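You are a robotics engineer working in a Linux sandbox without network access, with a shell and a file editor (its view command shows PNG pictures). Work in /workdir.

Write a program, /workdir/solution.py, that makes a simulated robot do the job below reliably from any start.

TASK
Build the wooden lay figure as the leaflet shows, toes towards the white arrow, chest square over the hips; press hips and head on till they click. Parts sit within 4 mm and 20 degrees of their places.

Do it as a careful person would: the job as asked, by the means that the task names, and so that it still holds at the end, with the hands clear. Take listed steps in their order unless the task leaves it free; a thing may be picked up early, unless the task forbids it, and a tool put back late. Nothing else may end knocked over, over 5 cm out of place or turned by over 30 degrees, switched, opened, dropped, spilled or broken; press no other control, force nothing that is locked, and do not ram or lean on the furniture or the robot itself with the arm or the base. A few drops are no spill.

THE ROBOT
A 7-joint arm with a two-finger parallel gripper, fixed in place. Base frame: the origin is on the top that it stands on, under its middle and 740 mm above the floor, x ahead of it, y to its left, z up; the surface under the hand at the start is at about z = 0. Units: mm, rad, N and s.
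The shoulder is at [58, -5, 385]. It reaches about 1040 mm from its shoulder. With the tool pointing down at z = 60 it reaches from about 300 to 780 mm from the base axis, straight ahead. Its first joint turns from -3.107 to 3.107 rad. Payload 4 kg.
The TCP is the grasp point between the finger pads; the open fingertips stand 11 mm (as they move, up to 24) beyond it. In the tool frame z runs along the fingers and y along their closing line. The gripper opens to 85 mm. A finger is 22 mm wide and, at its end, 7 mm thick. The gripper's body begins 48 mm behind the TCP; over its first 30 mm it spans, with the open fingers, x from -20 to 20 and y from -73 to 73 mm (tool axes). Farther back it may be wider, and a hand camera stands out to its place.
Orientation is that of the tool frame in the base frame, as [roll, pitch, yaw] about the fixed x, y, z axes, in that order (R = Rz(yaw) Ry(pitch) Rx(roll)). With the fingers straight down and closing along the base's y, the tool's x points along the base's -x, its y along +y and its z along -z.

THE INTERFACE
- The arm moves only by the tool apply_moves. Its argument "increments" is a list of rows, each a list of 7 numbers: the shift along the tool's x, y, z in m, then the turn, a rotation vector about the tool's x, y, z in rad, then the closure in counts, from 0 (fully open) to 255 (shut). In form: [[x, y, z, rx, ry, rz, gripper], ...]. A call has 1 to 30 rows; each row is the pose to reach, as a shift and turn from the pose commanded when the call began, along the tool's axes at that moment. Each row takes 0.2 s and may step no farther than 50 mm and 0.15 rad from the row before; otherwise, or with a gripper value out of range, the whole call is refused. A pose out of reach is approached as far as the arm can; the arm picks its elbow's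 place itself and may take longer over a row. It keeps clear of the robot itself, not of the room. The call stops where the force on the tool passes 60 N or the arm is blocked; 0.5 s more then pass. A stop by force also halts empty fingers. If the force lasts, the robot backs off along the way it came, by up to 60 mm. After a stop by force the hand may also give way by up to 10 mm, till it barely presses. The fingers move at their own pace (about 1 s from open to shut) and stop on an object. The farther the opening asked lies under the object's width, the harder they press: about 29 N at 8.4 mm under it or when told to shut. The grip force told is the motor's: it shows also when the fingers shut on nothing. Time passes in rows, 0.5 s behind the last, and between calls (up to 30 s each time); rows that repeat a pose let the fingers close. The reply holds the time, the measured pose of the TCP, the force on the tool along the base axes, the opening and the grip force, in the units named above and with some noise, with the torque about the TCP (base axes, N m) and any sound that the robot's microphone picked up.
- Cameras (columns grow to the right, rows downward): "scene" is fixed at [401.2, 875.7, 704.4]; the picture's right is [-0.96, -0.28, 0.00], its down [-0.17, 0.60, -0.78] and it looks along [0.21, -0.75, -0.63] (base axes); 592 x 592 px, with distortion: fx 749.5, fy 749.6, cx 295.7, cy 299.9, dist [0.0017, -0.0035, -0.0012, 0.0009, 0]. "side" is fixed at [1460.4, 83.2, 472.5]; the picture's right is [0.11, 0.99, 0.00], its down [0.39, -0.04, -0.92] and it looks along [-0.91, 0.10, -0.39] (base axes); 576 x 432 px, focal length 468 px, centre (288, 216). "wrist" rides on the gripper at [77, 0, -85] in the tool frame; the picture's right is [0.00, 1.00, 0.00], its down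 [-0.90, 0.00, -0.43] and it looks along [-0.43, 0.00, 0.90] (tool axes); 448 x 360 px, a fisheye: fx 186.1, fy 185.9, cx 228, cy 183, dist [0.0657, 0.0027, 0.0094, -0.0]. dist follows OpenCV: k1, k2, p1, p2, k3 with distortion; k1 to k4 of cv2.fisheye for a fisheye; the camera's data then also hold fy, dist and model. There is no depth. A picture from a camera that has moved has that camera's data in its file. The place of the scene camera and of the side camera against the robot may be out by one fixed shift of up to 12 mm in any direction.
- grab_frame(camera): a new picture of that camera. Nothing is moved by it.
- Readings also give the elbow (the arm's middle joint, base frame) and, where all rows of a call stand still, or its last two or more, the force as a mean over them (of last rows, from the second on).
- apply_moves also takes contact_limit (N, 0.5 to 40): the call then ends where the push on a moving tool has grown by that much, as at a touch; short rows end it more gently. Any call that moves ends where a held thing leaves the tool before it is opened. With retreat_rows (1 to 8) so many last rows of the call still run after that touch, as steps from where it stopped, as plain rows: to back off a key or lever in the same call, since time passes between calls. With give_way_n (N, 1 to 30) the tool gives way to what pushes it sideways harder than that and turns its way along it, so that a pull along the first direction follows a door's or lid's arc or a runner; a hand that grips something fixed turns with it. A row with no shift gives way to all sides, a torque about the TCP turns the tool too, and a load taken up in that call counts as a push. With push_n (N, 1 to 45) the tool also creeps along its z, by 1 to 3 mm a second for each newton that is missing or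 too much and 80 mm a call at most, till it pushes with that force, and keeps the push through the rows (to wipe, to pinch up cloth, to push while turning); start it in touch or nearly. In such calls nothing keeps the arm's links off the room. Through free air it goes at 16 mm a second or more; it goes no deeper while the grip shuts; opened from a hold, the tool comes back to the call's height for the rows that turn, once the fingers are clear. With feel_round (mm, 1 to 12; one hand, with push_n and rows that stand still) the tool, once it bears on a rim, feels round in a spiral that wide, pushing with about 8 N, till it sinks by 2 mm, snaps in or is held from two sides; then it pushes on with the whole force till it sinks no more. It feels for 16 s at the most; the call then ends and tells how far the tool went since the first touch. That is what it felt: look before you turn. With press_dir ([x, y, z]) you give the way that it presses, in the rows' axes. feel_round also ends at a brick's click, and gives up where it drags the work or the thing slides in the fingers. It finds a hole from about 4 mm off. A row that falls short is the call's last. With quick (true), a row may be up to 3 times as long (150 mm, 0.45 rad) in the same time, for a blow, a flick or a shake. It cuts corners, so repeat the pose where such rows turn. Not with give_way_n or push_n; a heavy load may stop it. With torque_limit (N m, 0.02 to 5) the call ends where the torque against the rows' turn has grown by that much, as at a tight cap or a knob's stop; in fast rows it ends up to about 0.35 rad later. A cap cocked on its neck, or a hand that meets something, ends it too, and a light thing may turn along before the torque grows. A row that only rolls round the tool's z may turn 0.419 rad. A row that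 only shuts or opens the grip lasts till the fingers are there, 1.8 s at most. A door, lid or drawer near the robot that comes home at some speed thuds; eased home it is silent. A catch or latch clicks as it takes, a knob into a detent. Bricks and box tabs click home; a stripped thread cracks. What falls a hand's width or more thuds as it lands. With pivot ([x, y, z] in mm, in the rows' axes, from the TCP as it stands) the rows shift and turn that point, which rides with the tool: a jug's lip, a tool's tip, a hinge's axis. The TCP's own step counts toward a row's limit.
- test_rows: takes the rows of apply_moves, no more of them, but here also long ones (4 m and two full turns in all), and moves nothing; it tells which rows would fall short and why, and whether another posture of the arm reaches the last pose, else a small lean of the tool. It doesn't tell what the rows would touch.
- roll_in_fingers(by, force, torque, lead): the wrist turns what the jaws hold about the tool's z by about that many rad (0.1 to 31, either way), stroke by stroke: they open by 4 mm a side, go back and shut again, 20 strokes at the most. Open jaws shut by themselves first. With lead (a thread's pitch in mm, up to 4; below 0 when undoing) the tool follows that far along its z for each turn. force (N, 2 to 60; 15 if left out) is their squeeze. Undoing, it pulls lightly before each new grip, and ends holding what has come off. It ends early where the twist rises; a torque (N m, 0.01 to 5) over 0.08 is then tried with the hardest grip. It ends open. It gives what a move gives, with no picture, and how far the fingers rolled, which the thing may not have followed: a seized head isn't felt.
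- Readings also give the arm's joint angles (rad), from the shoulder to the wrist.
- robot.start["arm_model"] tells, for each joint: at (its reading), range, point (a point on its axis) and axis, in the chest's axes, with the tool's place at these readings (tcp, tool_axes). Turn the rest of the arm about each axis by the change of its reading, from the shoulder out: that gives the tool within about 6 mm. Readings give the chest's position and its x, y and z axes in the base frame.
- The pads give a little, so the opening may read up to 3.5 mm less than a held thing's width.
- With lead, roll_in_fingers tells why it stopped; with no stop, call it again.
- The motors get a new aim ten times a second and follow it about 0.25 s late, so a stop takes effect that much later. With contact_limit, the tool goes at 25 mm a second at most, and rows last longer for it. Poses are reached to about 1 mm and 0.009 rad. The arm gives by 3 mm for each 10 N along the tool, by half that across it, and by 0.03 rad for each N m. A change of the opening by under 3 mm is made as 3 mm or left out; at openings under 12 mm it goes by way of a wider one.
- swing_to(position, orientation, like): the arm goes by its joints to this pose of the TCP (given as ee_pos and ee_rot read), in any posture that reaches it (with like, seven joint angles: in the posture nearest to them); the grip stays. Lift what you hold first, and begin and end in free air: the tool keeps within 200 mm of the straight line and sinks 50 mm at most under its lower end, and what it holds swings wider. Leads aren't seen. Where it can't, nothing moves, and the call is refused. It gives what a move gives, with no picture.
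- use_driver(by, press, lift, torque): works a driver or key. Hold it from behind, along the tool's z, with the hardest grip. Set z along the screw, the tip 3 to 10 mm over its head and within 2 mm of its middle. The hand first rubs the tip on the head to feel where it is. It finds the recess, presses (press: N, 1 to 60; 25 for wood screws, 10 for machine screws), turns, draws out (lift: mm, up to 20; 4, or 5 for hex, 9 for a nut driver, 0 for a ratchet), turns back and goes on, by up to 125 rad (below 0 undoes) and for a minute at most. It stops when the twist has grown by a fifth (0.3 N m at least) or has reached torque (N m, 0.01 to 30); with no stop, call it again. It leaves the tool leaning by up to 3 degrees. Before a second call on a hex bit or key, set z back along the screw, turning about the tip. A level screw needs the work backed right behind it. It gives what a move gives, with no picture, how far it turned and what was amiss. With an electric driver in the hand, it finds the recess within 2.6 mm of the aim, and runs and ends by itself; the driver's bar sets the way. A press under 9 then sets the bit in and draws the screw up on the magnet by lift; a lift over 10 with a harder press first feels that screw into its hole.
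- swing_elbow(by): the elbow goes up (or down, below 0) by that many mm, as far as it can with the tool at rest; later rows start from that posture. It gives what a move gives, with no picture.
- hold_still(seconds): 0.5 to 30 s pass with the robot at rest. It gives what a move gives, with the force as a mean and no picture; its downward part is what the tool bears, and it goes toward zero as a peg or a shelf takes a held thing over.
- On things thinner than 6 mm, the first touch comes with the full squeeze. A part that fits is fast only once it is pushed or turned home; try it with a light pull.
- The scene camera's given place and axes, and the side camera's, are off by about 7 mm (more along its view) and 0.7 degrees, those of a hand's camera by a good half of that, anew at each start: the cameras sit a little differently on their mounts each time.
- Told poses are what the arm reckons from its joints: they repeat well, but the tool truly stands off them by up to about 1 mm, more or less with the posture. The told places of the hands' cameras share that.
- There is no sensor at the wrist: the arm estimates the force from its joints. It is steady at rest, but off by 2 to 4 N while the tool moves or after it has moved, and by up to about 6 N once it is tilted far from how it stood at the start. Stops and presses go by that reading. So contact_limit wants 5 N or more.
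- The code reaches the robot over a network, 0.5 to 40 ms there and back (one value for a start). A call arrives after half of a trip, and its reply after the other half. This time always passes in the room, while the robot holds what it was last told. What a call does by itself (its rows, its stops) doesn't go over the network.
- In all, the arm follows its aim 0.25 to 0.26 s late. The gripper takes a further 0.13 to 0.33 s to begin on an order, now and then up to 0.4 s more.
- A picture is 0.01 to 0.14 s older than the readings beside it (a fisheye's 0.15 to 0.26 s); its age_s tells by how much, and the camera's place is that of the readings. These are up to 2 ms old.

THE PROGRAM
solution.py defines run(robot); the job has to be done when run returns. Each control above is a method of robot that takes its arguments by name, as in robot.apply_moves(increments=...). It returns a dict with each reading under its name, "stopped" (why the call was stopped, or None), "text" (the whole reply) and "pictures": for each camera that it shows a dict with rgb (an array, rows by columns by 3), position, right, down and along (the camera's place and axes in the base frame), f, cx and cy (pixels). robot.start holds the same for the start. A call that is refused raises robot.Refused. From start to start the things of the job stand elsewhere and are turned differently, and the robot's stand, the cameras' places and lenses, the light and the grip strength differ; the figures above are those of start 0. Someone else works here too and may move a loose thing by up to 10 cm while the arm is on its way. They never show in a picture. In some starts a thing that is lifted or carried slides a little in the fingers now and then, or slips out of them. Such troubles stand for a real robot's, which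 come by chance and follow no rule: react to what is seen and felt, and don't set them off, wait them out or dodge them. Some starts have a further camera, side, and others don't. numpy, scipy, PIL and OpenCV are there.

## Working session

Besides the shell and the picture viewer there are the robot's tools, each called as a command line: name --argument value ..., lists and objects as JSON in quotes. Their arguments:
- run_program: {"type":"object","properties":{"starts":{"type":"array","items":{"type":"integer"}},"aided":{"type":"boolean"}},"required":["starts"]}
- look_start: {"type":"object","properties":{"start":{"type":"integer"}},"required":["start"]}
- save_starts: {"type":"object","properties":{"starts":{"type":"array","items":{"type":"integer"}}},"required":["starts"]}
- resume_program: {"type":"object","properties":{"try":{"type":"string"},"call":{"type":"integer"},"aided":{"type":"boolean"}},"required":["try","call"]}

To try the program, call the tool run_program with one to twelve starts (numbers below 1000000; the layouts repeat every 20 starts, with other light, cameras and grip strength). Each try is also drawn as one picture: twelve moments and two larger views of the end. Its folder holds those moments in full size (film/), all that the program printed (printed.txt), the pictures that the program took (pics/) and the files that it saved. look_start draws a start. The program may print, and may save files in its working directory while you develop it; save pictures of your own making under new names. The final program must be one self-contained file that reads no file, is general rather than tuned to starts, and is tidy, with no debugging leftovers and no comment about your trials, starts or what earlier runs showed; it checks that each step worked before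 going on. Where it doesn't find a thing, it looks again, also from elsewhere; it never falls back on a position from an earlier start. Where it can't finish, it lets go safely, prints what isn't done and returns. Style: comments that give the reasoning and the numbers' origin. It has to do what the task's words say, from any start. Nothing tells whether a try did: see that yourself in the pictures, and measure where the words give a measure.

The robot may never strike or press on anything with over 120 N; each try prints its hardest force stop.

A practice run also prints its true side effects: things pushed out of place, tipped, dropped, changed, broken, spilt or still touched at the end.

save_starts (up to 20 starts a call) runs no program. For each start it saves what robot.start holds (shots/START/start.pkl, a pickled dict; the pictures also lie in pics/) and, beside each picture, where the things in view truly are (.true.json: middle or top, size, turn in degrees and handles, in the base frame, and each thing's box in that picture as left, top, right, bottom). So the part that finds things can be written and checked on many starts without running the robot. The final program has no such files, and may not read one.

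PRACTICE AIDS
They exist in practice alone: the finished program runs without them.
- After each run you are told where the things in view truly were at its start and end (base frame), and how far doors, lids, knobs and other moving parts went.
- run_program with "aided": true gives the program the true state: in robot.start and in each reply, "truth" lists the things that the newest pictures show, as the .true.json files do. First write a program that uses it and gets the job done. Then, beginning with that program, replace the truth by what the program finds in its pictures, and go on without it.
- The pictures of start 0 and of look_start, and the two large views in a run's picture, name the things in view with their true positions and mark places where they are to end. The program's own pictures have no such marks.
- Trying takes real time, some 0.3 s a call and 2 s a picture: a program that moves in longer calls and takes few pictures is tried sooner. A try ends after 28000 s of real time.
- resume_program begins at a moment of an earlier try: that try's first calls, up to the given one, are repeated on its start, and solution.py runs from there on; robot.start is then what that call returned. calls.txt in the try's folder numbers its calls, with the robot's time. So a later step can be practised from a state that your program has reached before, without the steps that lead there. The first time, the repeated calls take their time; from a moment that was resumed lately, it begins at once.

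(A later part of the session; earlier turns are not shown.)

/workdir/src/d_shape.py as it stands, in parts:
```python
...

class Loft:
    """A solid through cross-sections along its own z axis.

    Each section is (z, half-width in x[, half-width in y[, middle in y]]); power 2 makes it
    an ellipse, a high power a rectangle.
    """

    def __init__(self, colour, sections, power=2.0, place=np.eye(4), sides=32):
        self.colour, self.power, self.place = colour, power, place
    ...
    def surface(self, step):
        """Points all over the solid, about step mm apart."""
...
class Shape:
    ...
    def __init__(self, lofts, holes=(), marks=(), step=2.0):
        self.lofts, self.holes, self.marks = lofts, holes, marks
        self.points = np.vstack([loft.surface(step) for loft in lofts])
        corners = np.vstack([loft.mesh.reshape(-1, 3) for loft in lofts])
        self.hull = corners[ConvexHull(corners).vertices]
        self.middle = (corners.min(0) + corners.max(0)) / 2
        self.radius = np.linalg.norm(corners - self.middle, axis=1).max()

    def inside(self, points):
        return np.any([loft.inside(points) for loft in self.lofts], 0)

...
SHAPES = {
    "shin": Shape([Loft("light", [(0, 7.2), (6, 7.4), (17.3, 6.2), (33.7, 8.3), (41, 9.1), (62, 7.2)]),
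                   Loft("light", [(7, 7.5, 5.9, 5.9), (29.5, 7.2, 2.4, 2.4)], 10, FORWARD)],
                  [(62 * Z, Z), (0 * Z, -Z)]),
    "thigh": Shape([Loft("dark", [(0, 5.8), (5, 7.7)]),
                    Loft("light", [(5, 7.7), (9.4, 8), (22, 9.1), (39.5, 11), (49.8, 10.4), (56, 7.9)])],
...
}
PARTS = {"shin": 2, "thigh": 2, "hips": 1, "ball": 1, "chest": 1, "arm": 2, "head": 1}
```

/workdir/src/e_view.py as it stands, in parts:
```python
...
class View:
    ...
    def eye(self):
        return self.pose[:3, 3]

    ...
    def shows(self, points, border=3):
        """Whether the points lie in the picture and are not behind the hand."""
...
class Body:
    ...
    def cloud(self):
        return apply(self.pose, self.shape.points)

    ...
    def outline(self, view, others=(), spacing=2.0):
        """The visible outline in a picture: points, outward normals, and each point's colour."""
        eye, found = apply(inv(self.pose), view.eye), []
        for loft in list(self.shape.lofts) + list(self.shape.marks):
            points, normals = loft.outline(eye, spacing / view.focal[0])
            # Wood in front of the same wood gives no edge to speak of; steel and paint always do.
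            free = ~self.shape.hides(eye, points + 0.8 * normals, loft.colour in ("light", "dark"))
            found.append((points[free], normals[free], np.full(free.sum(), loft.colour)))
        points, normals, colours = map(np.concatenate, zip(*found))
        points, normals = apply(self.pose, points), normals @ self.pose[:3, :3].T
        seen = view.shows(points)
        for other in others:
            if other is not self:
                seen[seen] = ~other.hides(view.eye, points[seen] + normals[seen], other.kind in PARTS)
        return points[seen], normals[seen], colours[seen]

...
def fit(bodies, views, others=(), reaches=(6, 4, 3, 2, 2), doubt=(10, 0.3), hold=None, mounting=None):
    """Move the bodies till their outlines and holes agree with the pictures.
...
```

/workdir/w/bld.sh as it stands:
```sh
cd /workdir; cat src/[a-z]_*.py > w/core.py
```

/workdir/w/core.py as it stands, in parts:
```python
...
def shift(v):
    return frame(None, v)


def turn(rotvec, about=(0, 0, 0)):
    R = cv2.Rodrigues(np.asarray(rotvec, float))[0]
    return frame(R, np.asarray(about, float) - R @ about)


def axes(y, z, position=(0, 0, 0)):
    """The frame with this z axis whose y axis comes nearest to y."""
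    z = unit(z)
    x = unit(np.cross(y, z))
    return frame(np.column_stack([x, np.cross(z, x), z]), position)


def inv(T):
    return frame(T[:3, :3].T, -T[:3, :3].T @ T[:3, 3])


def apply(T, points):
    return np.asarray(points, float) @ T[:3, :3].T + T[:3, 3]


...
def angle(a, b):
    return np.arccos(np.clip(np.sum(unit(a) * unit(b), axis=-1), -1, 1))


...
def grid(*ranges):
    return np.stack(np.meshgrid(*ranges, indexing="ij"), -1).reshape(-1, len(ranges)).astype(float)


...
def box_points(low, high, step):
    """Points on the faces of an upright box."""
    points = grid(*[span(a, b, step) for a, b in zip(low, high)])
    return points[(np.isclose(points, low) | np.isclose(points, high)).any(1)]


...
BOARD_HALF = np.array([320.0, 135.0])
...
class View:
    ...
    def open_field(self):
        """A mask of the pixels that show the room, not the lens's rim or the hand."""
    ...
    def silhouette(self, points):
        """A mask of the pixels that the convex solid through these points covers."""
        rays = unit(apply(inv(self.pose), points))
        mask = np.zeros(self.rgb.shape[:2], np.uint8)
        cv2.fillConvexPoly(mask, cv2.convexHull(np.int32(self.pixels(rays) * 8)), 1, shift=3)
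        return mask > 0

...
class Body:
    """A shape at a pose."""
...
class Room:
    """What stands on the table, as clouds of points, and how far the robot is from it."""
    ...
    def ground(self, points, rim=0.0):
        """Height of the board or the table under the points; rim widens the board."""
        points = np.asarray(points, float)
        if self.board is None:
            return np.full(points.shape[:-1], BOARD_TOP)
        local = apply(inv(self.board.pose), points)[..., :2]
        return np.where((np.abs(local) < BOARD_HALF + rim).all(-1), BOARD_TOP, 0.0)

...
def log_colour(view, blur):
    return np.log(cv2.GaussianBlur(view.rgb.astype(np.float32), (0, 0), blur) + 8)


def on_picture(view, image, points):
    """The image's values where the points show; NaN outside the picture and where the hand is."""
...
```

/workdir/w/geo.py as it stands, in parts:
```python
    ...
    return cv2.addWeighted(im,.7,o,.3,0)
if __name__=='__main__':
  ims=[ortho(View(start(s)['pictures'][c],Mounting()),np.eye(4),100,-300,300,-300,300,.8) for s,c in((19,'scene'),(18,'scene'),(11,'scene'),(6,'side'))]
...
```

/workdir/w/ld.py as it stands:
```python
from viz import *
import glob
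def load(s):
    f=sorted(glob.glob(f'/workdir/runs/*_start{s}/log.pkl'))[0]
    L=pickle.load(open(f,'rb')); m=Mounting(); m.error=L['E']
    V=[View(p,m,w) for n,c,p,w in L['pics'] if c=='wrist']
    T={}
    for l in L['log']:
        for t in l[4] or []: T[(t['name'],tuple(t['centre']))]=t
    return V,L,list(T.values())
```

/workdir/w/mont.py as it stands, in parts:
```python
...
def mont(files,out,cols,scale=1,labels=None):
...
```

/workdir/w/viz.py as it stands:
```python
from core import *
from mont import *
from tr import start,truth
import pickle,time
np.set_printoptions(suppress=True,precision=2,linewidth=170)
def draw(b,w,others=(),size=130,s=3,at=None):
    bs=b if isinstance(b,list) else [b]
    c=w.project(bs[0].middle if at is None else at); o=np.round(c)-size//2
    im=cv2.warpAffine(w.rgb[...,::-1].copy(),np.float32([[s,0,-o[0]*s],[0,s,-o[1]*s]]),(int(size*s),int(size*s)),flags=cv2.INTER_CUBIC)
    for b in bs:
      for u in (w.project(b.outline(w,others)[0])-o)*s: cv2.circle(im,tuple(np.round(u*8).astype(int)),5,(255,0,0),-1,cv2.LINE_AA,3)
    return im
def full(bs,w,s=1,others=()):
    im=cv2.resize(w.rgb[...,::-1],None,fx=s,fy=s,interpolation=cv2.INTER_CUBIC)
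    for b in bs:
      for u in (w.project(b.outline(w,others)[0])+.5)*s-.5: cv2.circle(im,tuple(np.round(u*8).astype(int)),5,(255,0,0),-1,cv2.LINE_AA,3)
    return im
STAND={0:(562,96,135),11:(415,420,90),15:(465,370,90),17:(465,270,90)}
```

View /workdir/w/a.png

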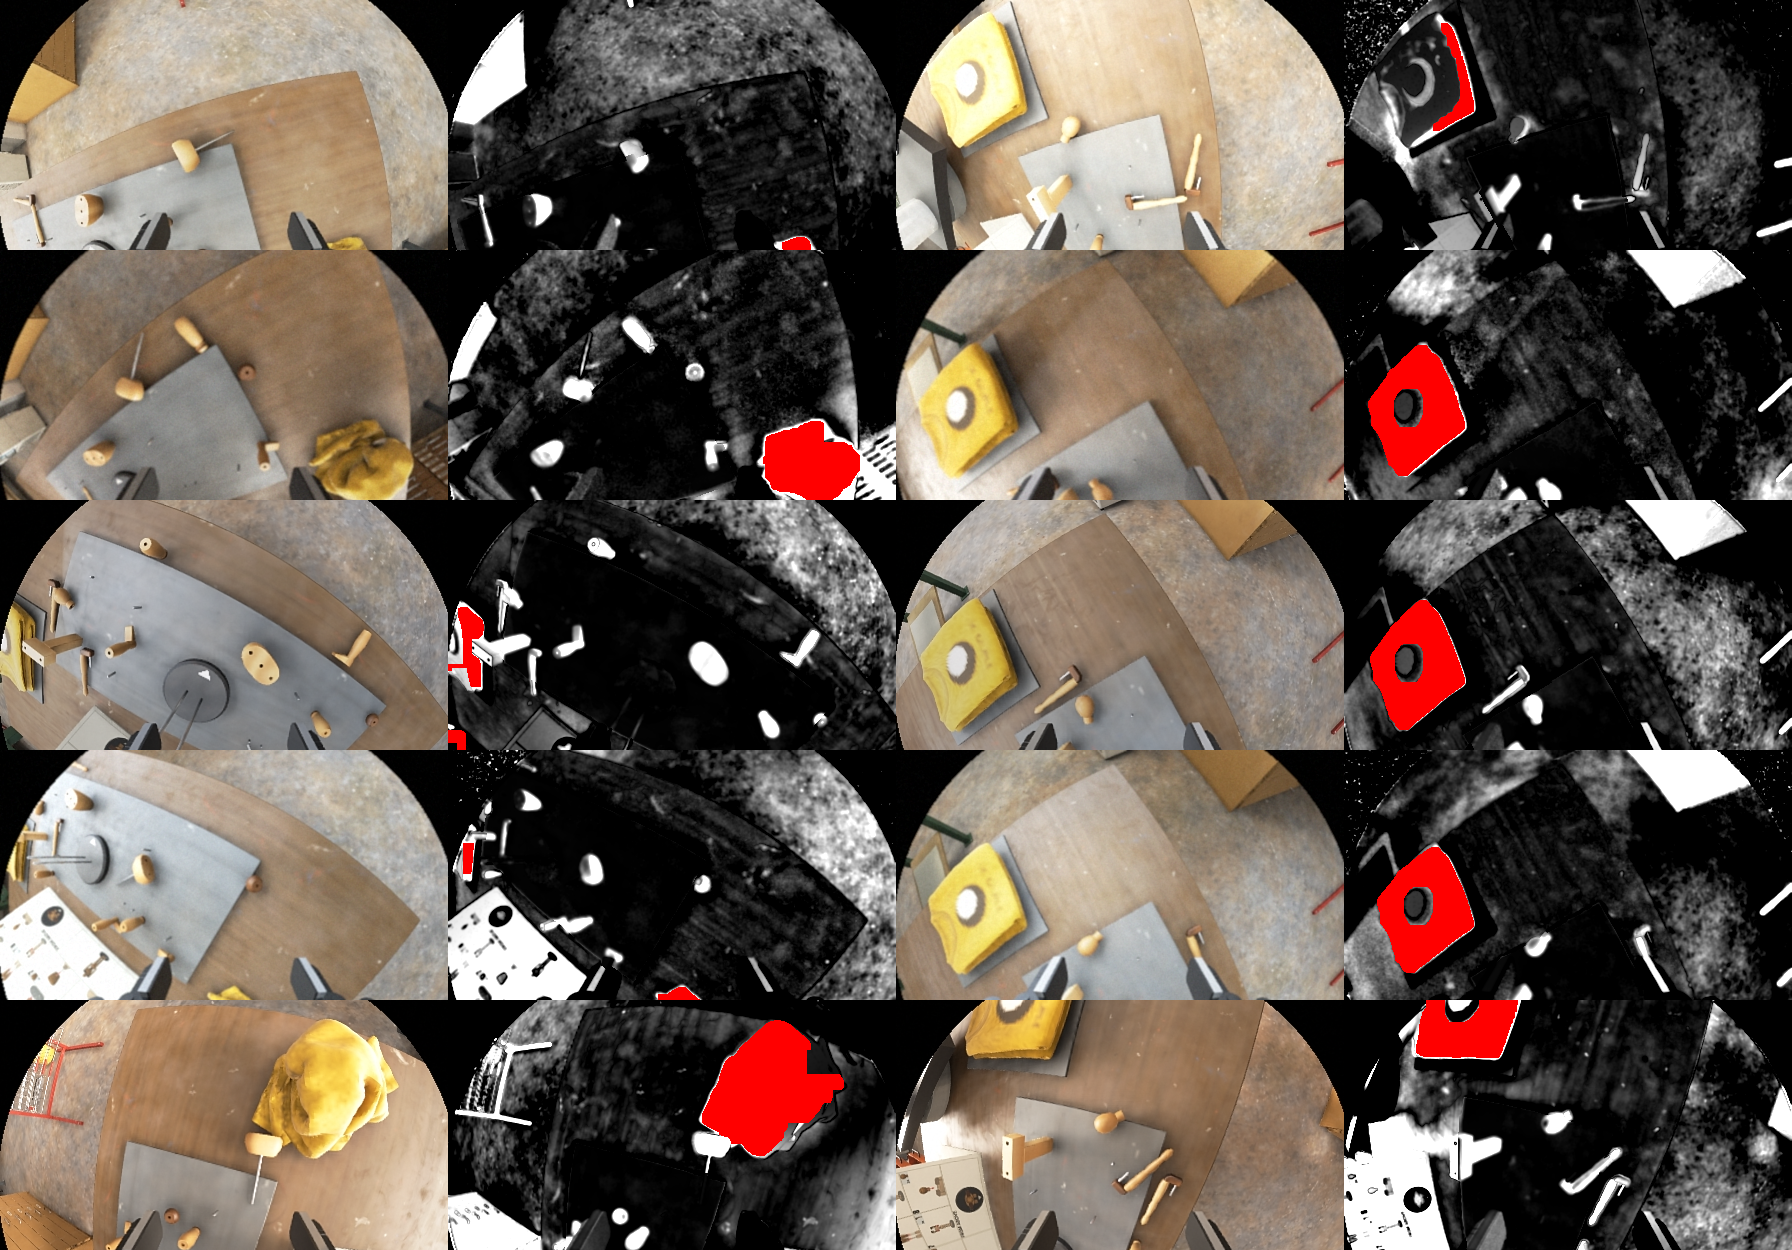

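```bash
cd /workdir; cat > src/i_parts.py <<'E'
def colour_maps(view, board):
    """Two maps from 0 to 1: how much each pixel looks like wood, and like yellow cloth.

    Wood is told from what it lies on, the board or the table, whose colour there is taken
    from the pixels round about. Shadows only darken, so they count for nothing.
    """
    if view.maps is None:
        # Plain differences suit bright pictures, and ratios suit shade.
        logs = log_colour(view, 0.7)
        levels = np.exp(logs)
        tones = np.dstack([levels[..., 1], levels[..., 0] - levels[..., 2], logs[..., :1] - logs[..., [2, 1]]])
        on_board, around = (view.silhouette(apply(board.pose, box_points([*-half, 9], [*half, 9], 20)))
                            for half in (BOARD_HALF, BOARD_HALF + [130, 80]))
        inner, outer = (how(np.uint8(on_board), np.ones((5, 5))) > 0 for how in (cv2.erode, cv2.dilate))
        wood = np.ones(on_board.shape, np.float32)
        # With each background go the rises of the four tones at which a pixel is surely wood.
        for own, applies, sure in ((inner, outer, [999, 60, 0.4, 9]), (around & ~outer, ~inner, [52, 55, 0.3, 0.14])):
            own = own & view.open_field()
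            if own.sum() < 100:
                wood[applies] = np.nan
                continue
            back = usual = np.median(tones[own], 0)
            for slack in (1.5, 1.0, 0.7, 0.7):
                plain = np.float32(own & (np.abs((tones - back) / sure) < slack).all(2))[::4, ::4, None]
                sums = ndimage.gaussian_filter(np.dstack([tones[::4, ::4] * plain, plain]), (6, 6, 0))
                back = cv2.resize((sums[..., :4] + 1e-4 * usual) / (sums[..., 4:] + 1e-4), wood.shape[::-1])
            wood[applies] = np.minimum(wood, np.clip(((tones - back) / sure).max(2), 0, 1))[applies]
        # Yellow has its green nearer to its red than wood has.
        yellow = np.uint8((logs @ [-1, 2, -1] > 0.36) | (levels @ [-1, 2, -1] > 42))
        yellow = cv2.morphologyEx(yellow, cv2.MORPH_OPEN, np.ones((9, 9)))
        yellow = ndimage.binary_fill_holes(cv2.morphologyEx(yellow, cv2.MORPH_CLOSE, np.ones((15, 15))))
        view.maps = np.dstack([wood * ~yellow, yellow])
    return view.maps


def carve(views, board, points, channel):
    """For each point, how far the pictures agree that wood (0) or cloth (1) shows there; near ones count more."""
    total, weights, count = np.zeros((3, len(points)))
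    for view in views:
        value = on_picture(view, colour_maps(view, board)[..., channel], points)
        weight = np.isfinite(value) / np.sum((points - view.eye) ** 2, 1) ** 1.5
        total, weights, count = total + weight * np.nan_to_num(value), weights + weight, count + (weight > 0)
    return np.where(count > 1, total / (weights + 1e-30), 0)
E
sh w/bld.sh; cd w; python3 - <<'E'
from ld import *
ims=[]
for s in (0,1,24,27,30,22,39,32):
    V,L,T=load(s); B=Body('board',L['board'])
    xs,ys,zs=np.arange(-450,450,3.),np.arange(-230,220,3.),np.arange(3,70,6.)
    P=apply(B.pose,grid(xs,ys,zs));t=time.time()
    O=carve(V[3:],B,P,0).reshape(len(xs),len(ys),len(zs)); C=carve(V[3:],B,P,1).reshape(O.shape); print(time.time()-t)
    im=cv2.applyColorMap(np.uint8(O.max(2).T[::-1]*255),cv2.COLORMAP_TURBO); im[(C.max(2)>.75).T[::-1]]=255
    ims.append(im)
mont(ims,'a.png',2,3)
E
```

```text
3.2130701541900635
3.058345079421997
2.8561766147613525
2.9698781967163086
2.7865183353424072
2.855945348739624
2.8624353408813477
2.8097519874572754
```

View /workdir/w/a.png

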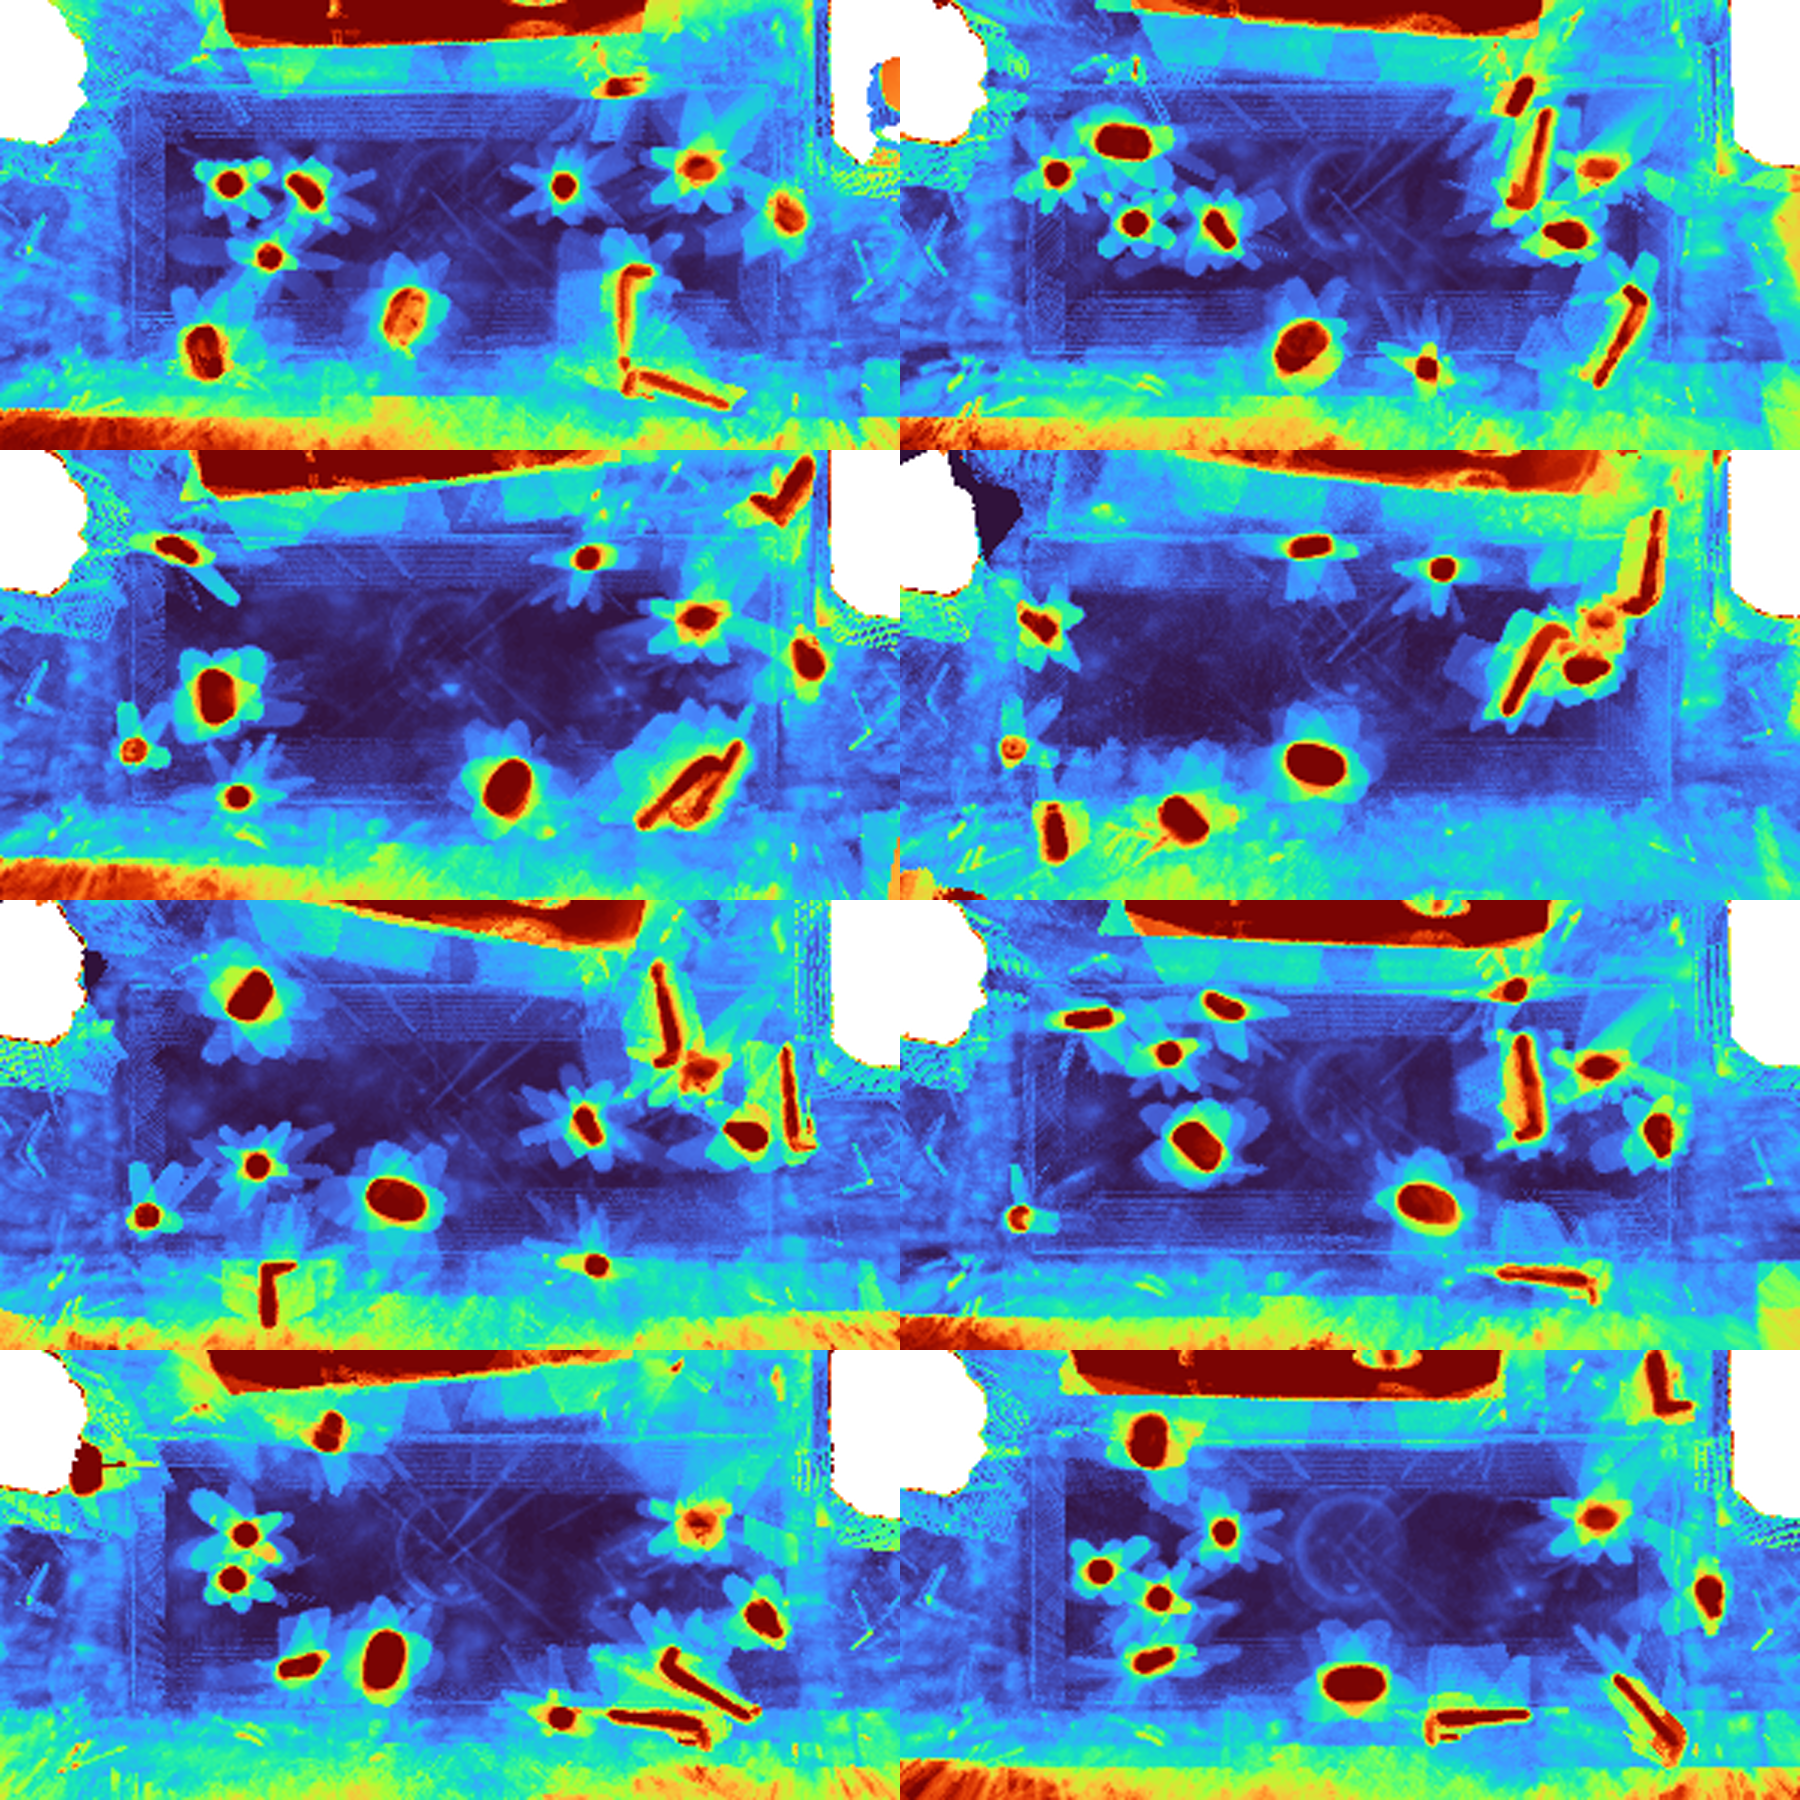

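```bash
cd /workdir; python3 - <<'E'
s=open('/workdir/src/i_parts.py').read()
old=s[s.index("        # With each background go"):s.index("        # Yellow has its green")]
new='''        # With each background go the rises of the four tones at which a pixel is surely wood.
        for own, applies, sure in ((inner, wood > 0, [999, 55, 0.4, 9]), (around & ~outer, ~inner, [52, 55, 0.3, 0.14])):
            own = own & view.open_field()
            back = usual = np.median(tones[own], 0) if own.sum() > 100 else np.zeros(4)
            for slack in (1.5, 1.0, 0.7, 0.7):
                plain = np.float32(own & (np.abs((tones - back) / sure) < slack).all(2))[::4, ::4, None]
                sums = ndimage.gaussian_filter(np.dstack([tones[::4, ::4] * plain, plain]), (6, 6, 0))
                back = cv2.resize((sums[..., :4] + 1e-4 * usual) / (sums[..., 4:] + 1e-4), wood.shape[::-1])
            wood[applies] = np.minimum(wood, np.clip(((tones - back) / sure).max(2), 0, 1))[applies]
'''
s=s.replace(old,new)
s+='''

def rest_poses(kind):
    """The ways in which a part may rest on a level top at z = 0, its middle over the origin."""
    shape, poses = SHAPES[kind], []
    for down in RESTS[kind]:
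        pose = axes(Y if down[1] == 0 else X, -np.array(down, float)).T
        corners, middle = apply(pose, shape.hull), apply(pose, shape.middle)
        poses.append(shift([-middle[0], -middle[1], -corners[:, 2].min()]) @ pose)
    return poses


class Volume:
    """Where the pictures agree on wood, in a box (low and high x and y in the board's frame)."""

    CELL = 3.0

    def __init__(self, views, room, low, high, known):
        self.room, board = room, room.board
        ticks = [np.arange(a, b, self.CELL) for a, b in zip([*low, 0], [*high, 84])]
        self.place = board.pose @ shift([*low, 0])
        points = apply(board.pose, grid(*ticks))
        wood = carve(views, board, points, 0) * (points[:, 2] > room.ground(points) - 1)
        for body in known:
            near = np.flatnonzero((wood > 0.3) & (np.linalg.norm(points - body.middle, axis=1) < body.shape.radius + 5))
            wood[near[cKDTree(body.cloud()).query(points[near])[0] < 3] if len(near) else []] = 0.3
            wood[near[body.shape.inside(apply(inv(body.pose), points[near]))]] = 0.3
        self.points, self.wood = points, wood.reshape([len(t) for t in ticks]).astype(np.float32)

    def at(self, points, order):
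        cells = apply(inv(self.place), points) / self.CELL
        return ndimage.map_coordinates(self.wood, np.moveaxis(cells, -1, 0), order=order, cval=0.3)

    def agreement(self, shape, poses, order=1):
        """For each pose: how much more wood there is just inside the shape than just outside."""
        inside, outside = (points @ poses[:, :3, :3].transpose(0, 2, 1) + poses[:, None, :3, 3] for points in shape.probes)
        aloft = outside[..., 2] > self.room.ground(outside) + 2
        return (self.at(inside, order) ** 2).mean(1) - 0.6 * (self.at(outside, order) ** 2 * aloft).sum(1) / (aloft.sum(1) + 1)

    def guesses(self, kind, count):
        """The likeliest distinct poses of a kind of part."""
        shape, poses = SHAPES[kind], []
        for rest in rest_poses(kind):
            # The thickest place of the part is tried on every column that shows wood at its height.
            core = apply(rest, shape.core)
            spots = self.points[self.points[:, 2] == 0]
            spots[:, 2] = self.room.ground(spots)
            spots = spots[self.at(spots + core[2] * Z, 1) > 0.72][::2]
            upright = kind in ROUND and abs(rest[2, 2]) > 0.9
            for yaw in np.arange(0, 2 * np.pi, 9 if upright else 6 / shape.radius):
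                tried = np.tile(turn(Z * yaw) @ shift(-core * [1, 1, 0]) @ rest, (len(spots), 1, 1))
                tried[:, :3, 3] += spots
                poses.append(tried)
        poses = np.concatenate(poses)
        scores = np.concatenate([self.agreement(shape, some, 0) for some in np.array_split(poses, len(poses) // 4000 + 1)])
        found = []
        while len(found) < count and len(scores) and scores.max() > 0.3:
            best = poses[scores.argmax()]
            found.append(self.polish(shape, best))
            scores[pose_gap(kind, best, poses) < 0.3 * shape.radius] = 0
        return found

    def polish(self, shape, pose):
        """Climb to the best pose nearby, in all six directions."""
        for size in (3, 3, 3, 3, 2, 2, 2, 1, 1, 1):
            middle = apply(pose, shape.middle)
            steps = size * np.vstack([np.zeros(6), np.eye(6), -np.eye(6)])
            tried = np.array([shift(step[:3]) @ turn(step[3:] / shape.radius, middle) @ pose for step in steps])
            pose = tried[self.agreement(shape, tried).argmax()]
        return pose


def pose_gap(kind, pose, poses):
    """How far the ends of a part lie apart between poses; turns that leave it looking the same don't count."""
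    shape = SHAPES[kind]
    ends = shape.middle + shape.half * np.vstack([np.eye(3), -np.eye(3)])[[2, 5] if kind in ROUND else slice(None)]
    gaps = [np.linalg.norm(ends @ poses[..., :3, :3].swapaxes(-1, -2) + poses[..., None, :3, 3] - apply(pose @ twin, ends),
                           axis=-1).max(-1) for twin in TWINS.get(kind, [np.eye(4)])]
    return np.min(gaps, 0)


def nearest_views(views, point, count):
    seeing = [view for view in views if view.shows(point[None], 12)[0]]
    return sorted(seeing, key=lambda view: np.linalg.norm(view.eye - point))[:count]


def find_parts(views, room, low, high, wanted, known):
    """The wanted parts (a list of kinds) that lie in the box, as far as they are found there."""
    volume, tried = Volume(views, room, low, high, known), []
    for kind in set(wanted):
        for pose in volume.guesses(kind, 4 + 4 * wanted.count(kind)):
            body = Body(kind, pose)
            body.match = fit([body], nearest_views(views, body.middle, 5), known, (4, 3, 2, 2), (4, 0.2))[0]
            body.filled = volume.agreement(body.shape, body.pose[None])[0]
            tried.append(body)
    found = []
    for body in sorted(tried, key=lambda body: -body.match - body.filled):
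        inner = apply(body.pose, body.shape.probes[0])
        taken = any(other.shape.inside(apply(inv(other.pose), inner)).mean() > 0.15 for other in found)
        if body.match > 0.45 and not taken and sum(other.kind == body.kind for other in found) < wanted.count(body.kind):
            found.append(body)
    return found, tried
'''
open('/workdir/src/i_parts.py','w').write(s)
s=open('/workdir/src/d_shape.py').read()
s=s.replace('''        self.radius = np.linalg.norm(corners - self.middle, axis=1).max()

    def inside(self, points):
        return np.any(''','''        self.half = corners.max(0) - self.middle
        self.radius = np.linalg.norm(corners - self.middle, axis=1).max()
        if any(loft.colour in WOODS for loft in lofts):
            # Probes lie just inside and just outside the wood; the core is its thickest place.
            cells = self.middle + grid(*[np.arange(-half - 7, half + 7, 1.5) for half in self.half])
            solid = np.any([loft.inside(cells) for loft in lofts if loft.colour in WOODS], 0)
            depth = cKDTree(np.vstack([loft.surface(step) for loft in lofts if loft.colour in WOODS])).query(cells)[0]
            self.core = cells[np.argmax(depth * solid)]
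            self.probes = [np.random.default_rng(0).permutation(cells[keep])[:70]
                           for keep in (solid & (depth > 1.5) & (depth < 5), ~solid & (depth > 3) & (depth < 7))]

    def inside(self, points):
        return np.any(''')
s=s.replace('''class Loft:''','''WOODS = ("light", "dark")


class Loft:''')
s=s.replace('''"arm": 2, "head": 1}
''','''"arm": 2, "head": 1}
ROUND = ("thigh", "ball", "head")  # turned on a lathe: alike all round
# The turns that leave a part looking the same.
TWINS = {"hips": [np.eye(4), turn(np.pi * Z)], "chest": [np.eye(4), turn(np.pi * Z)],
         "ball": [np.eye(4), turn(np.pi * X, 8 * Z)]}
# The directions in a part that can point down when it is at rest.
RESTS = {"shin": [(0, 0, -1), (1, 0, 0), (-1, 0, 0)], "thigh": [(0, 0, -1), (1, 0, -0.08), (0, 0, 1)],
         "hips": [(0, 1, 0.05), (0, 1, 0.2), (0, 0, -1)], "ball": [(0, 0, -1), (1, 0, 0)],
         "chest": [(0, 0, -1), (0, 1, -0.1), (0, 0, 1)], "arm": [(0, 1, 0), (0, -1, 0)], "head": [(1, 0, -0.22), (0, 0, -1)]}
''')
open('/workdir/src/d_shape.py','w').write(s)
s=open('/workdir/src/e_view.py').read()
s=s.replace('loft.colour in ("light", "dark")','loft.colour in WOODS')
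open('/workdir/src/e_view.py','w').write(s)
E
sh w/bld.sh; cd w; cat > det.py <<'E'
from ld import *
import sys
class K: pass
def scene(s):
    V,L,T=load(s); room=Room(None); room.board=Body('board',L['board'])
    known=[Body('holder',L['board']),Body('stand',L['stand']),Body('leaflet',L['leaflet'])]
    return V,L,T,room,known
if __name__=='__main__':
  ims=[]
  for s in map(int,sys.argv[1:]):
    V,L,T,room,known=scene(s); t=time.time()
    found,tried=find_parts(V[3:],room,(-440,-225),(440,230),[k for k,n in PARTS.items() for _ in range(n)],known)
    print(s,len(found),round(time.time()-t,1))
    for b in sorted(found,key=lambda b:list(PARTS).index(b.kind)):
        tt=min([t for t in T if t['name'].endswith(b.kind)],key=lambda t:np.linalg.norm(t['centre']-b.middle))
        riv=max([o.match+o.filled for o in tried if np.linalg.norm(o.middle-b.middle)<25 and (o.kind!=b.kind or pose_gap(b.kind,b.pose,o.pose)>8)]+[0])
        print('  ',b.kind,(b.middle-tt['centre']).round(1),round(np.degrees(angle(b.pose[:3,2],Z))),tt['tilt'],'%.2f %.2f margin %.2f'%(b.match,b.filled,b.match+b.filled-riv))
        ims.append(draw(b,nearest_views(V,b.middle,1)[0],known,88,2))
    ims+=[ims[-1]*0]*(10-len(found))
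  mont(ims,'a.png',10)
E
python3 det.py 0 24 27
```

```text
0 0 3.7Traceback (most recent call last):
  File "/workdir/w/det.py", line 19, in <module>
    ims+=[ims[-1]*0]*(10-len(found))
          ~~~^^^^
IndexError: list index out of range
```

```bash
cd /workdir/w; python3 - <<'E'
from det import *
V,L,T,room,known=scene(0)
print(L['board'].round(3))
vol=Volume(V[3:],room,(-440,-225),(440,230),known); print(vol.wood.max(),(vol.points[:,2]==0).sum(),vol.points[:3])
E
```

```text
[[ -0.71  -0.71  -0.   575.63]
 [  0.71  -0.71   0.   109.56]
 [ -0.    -0.     1.    -0.03]
 [  0.     0.     0.     1.  ]]
1.0 0 [[1045.88  -42.4     0.36]
 [1045.88  -42.4     3.36]
 [1045.88  -42.4     6.36]]
```

```bash
cd /workdir; python3 - <<'E'
s=open('/workdir/src/i_parts.py').read()
s=s.replace('''        self.points, self.wood = points, wood.reshape([len(t) for t in ticks]).astype(np.float32)
''','''        self.wood, self.floor = wood.reshape([len(t) for t in ticks]), points[::len(ticks[2])]
        self.floor[:, 2] = room.ground(self.floor)
''')
s=s.replace('''            spots = self.points[self.points[:, 2] == 0]
            spots[:, 2] = self.room.ground(spots)
            spots = spots[self.at(spots + core[2] * Z, 1) > 0.72][::2]
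''','''            spots = self.floor[self.at(self.floor + core[2] * Z, 1) > 0.72][::2]
''')
open('/workdir/src/i_parts.py','w').write(s)
E
sh w/bld.sh; cd w; python3 det.py 0 24 27
```

```text
0 6 10.4
   shin [-0.1  0.1  0.5] 0 0 0.98 0.80 margin 0.37
   thigh [-0.7 -0.3  0.6] 0 0 1.00 0.83 margin 0.51
   thigh [-107.3  -34.7    0.6] 177 0 0.59 0.65 margin 0.20
   hips [0.9 0.8 2.2] 102 105 1.00 0.61 margin 0.22
   ball [-0.7 -0.8  0.5] 1 0 1.00 0.87 margin 0.16
   arm [-0.6 -0.9  1.4] 88 89 0.97 0.40 margin 0.30
24 9 12.1
   shin [-0.   0.9  0.3] 1 0 0.98 0.80 margin 0.31
   thigh [-0.8 -0.3  0.8] 1 0 0.99 0.82 margin 0.46
   thigh [-0.7  0.6  1. ] 1 0 0.98 0.81 margin 0.36
   hips [-0.8  0.8  1. ] 98 99 0.96 0.79 margin 1.74
   ball [-493.5  308.9    4.1] 89 0 0.48 0.73 margin 0.15
   chest [-0.5  0.5  0.5] 1 0 0.97 0.73 margin 0.67
   arm [-1.2  0.5 -1.5] 87 88 0.91 0.71 margin 0.14
   arm [-12.9  12.6   0.4] 90 89 0.59 0.56 margin -0.01
   head [-0.7 -1.   2.2] 84 77 0.90 0.76 margin 0.25
27 9 12.4
   shin [-0.6 -0.8  0.6] 1 0 0.97 0.81 margin 0.38
   shin [-1.  -0.9 -0.5] 1 0 0.93 0.77 margin 0.40
   thigh [-0.4 -0.8 -0.2] 1 0 0.97 0.84 margin 0.46
   thigh [-0.9 -0.2  1. ] 86 85 0.98 0.76 margin 0.39
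   hips [-1.2 -0.9  0.1] 101 101 0.98 0.77 margin 0.37
   chest [-0.9 -0.8  0.4] 0 0 1.00 0.76 margin 1.75
   arm [-0.8 -1.8  1. ] 89 89 0.96 0.70 margin 0.18
   arm [-1.1 -0.5  1.2] 88 89 0.86 0.71 margin 0.19
   head [-1.3 -0.3  0.9] 77 76 0.86 0.86 margin 0.28
```

```bash
cd /workdir; python3 - <<'E'
s=open('/workdir/src/i_parts.py').read()
s=s.replace("[999, 55, 0.4, 9]","[999, 42, 0.3, 9]")
old=s[s.index("        for body in known:\n"):s.index("    def at(self")]
new='''        self.points, self.wood = points, wood.reshape([len(t) for t in ticks])
        self.floor = points[::len(ticks[2])].copy()
        self.floor[:, 2] = room.ground(self.floor)
        for body in known:
            self.remove(body)

    def remove(self, body):
        """Take out the wood that this body accounts for."""
        wood = self.wood.reshape(-1)
        near = np.flatnonzero((wood > 0.3) & (np.linalg.norm(self.points - body.middle, axis=1) < body.shape.radius + 5))
        points = self.points[near]
        wood[near[(cKDTree(body.cloud()).query(points)[0] < 2) | body.shape.inside(apply(inv(body.pose), points))]] = 0.3

'''
s=s.replace(old,new)
s=s.replace("> 0.72][::2]","> 0.62][::2]").replace("scores.max() > 0.3","scores.max() > 0.15")
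old=s[s.index("    volume, tried = Volume("):]
new='''    volume, found, wanted = Volume(views, room, low, high, known), [], list(wanted)
    # Small parts fit inside large ones, so the large and the plain cases are taken out first.
    for good, count in ((0.88, 4), (0.75, 8), (0.55, 12)):
        for kind in ("chest", "hips", "shin", "thigh", "head", "arm", "ball"):
            while kind in wanted:
                tried = [Body(kind, pose) for pose in volume.guesses(kind, count)]
                for body in tried:
                    body.match = fit([body], nearest_views(views, body.middle, 5), known + found, (4, 3, 2, 2), (4, 0.2))[0]
                    body.filled = volume.agreement(body.shape, body.pose[None])[0]
                tried = [body for body in tried if body.match > good and body.filled > 0.15]
                if not tried:
                    break
                found.append(max(tried, key=lambda body: body.match + 0.5 * body.filled))
                volume.remove(found[-1])
                wanted.remove(kind)
    return found
'''
s=s.replace(old,new)
open('/workdir/src/i_parts.py','w').write(s)
s=open('/workdir/w/det.py').read()
s=s.replace("found,tried=","found=")
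s=s[:s.index("        riv=")]+'''        e=np.linalg.norm(b.middle-tt['centre']); dt=np.degrees(angle(b.pose[:3,2],Z))-tt['tilt']
        if e>2.5 or abs(dt)>3 or b.match<.85: print('  ',b.kind,(b.middle-tt['centre']).round(1),round(dt),tt['tilt'],'%.2f %.2f'%(b.match,b.filled))
'''+s[s.index("        ims.append("):]
open('/workdir/w/det.py','w').write(s)
E
sh w/bld.sh; cd w; python3 det.py 0 1 24 27 30 22 39 32
```

```text
0 9 16.7
1 10 13.3
   arm [0.3 1.2 2.4] 0 89 0.95 0.80
   arm [1.1 1.1 2. ] -1 89 0.95 0.63
   head [1.  1.6 2.3] 7 76 0.94 0.83
24 10 20.9
   ball [-497.7  306.7   -1.5] 62 0 0.56 0.56
   arm [-13.7  12.3   0.5] 1 89 0.60 0.56
   head [-0.8 -1.   2. ] 5 77 0.91 0.79
27 10 16.2
   ball [-127.9  587.7   10.6] 102 0 0.64 0.62
30 10 14.6
   shin [ 0.7 -2.   2. ] -1 88 0.94 0.73
   ball [ 0.2 -1.1  2.1] 174 0 0.99 0.78
   arm [ 2.3 -1.3  1.4] -1 89 0.91 0.66
   head [ 1.  -1.   2.3] 0 76 0.90 0.83
22 10 14.4
   ball [-0.  -0.6  0.2] 15 39 0.90 0.59
   arm [-0.6 -0.5  2.4] 2 89 0.90 0.59
39 10 14.6
   head [-0.4 -1.   0.9] 4 74 0.93 0.79
32 10 11.5
   arm [-16.2   1.5  -0.6] 0 97 0.76 0.64
   head [-0.  -0.3  0.7] 4 76 0.90 0.82
```

View /workdir/w/a.png

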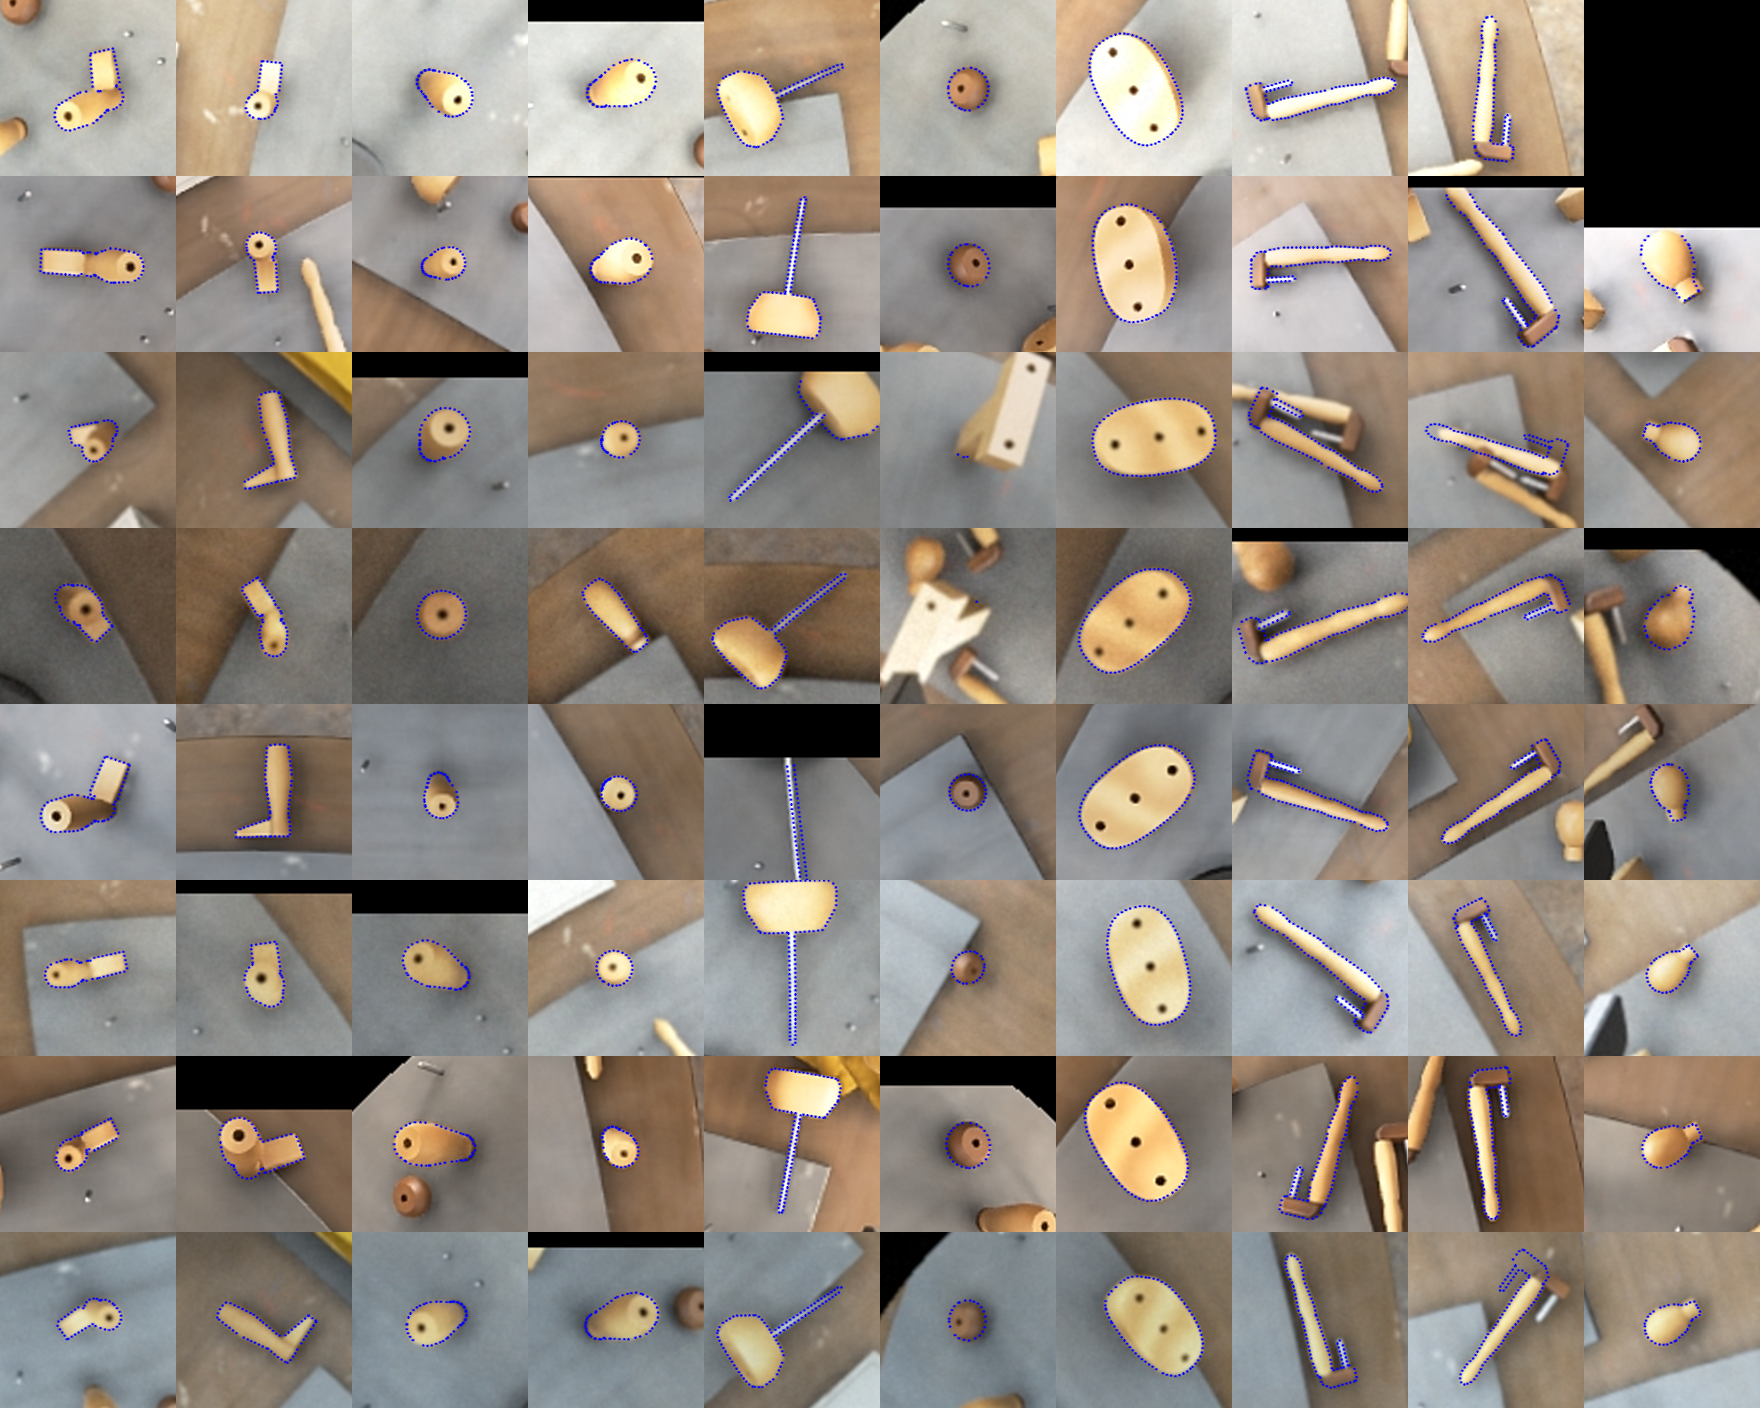

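```bash
cd /workdir/w; python3 - <<'E'
from det import *
V,L,T,room,known=scene(22)
ims=[]
h=known[0]
for v in sorted(V[3:],key=lambda v:np.linalg.norm(v.eye-h.middle))[:6]: ims.append(draw(h,v,(),100,3))
# ortho mosaic for the pins
xs,ys=np.arange(-320,320,.4),np.arange(135,-135,-.4)
P=apply(L['board'],np.c_[grid(ys,xs)[:,::-1],np.full(len(xs)*len(ys),11.)])
tot=0;n=0
for s in (22,1,30,39):
  V,L,T,room,known=scene(s)
  P=apply(L['board'],np.c_[grid(ys,xs)[:,::-1],np.full(len(xs)*len(ys),11.)])
  for v in V[3:]:
    g=log_colour(v,.5)[...,2]; g=np.abs(g-cv2.GaussianBlur(g,(0,0),3))
    a=on_picture(v,np.minimum(g,.2),P); tot=tot+np.nan_to_num(a); n=n+np.isfinite(a)
im=np.uint8(np.clip(tot/n*3000,0,255)).reshape(len(ys),len(xs)); im=cv2.cvtColor(im,cv2.COLOR_GRAY2BGR)
for l in SHAPES['pins'].lofts: cv2.circle(im,(int((l.middle[0]+320)/.4),int((135-l.middle[1])/.4)),12,(0,0,255),1)
mont(ims,'a.png',6); a=cv2.imread('a.png'); cv2.imwrite('a.png',np.vstack([a[:,:1600],im]))
E
```

```text
(no output)
```

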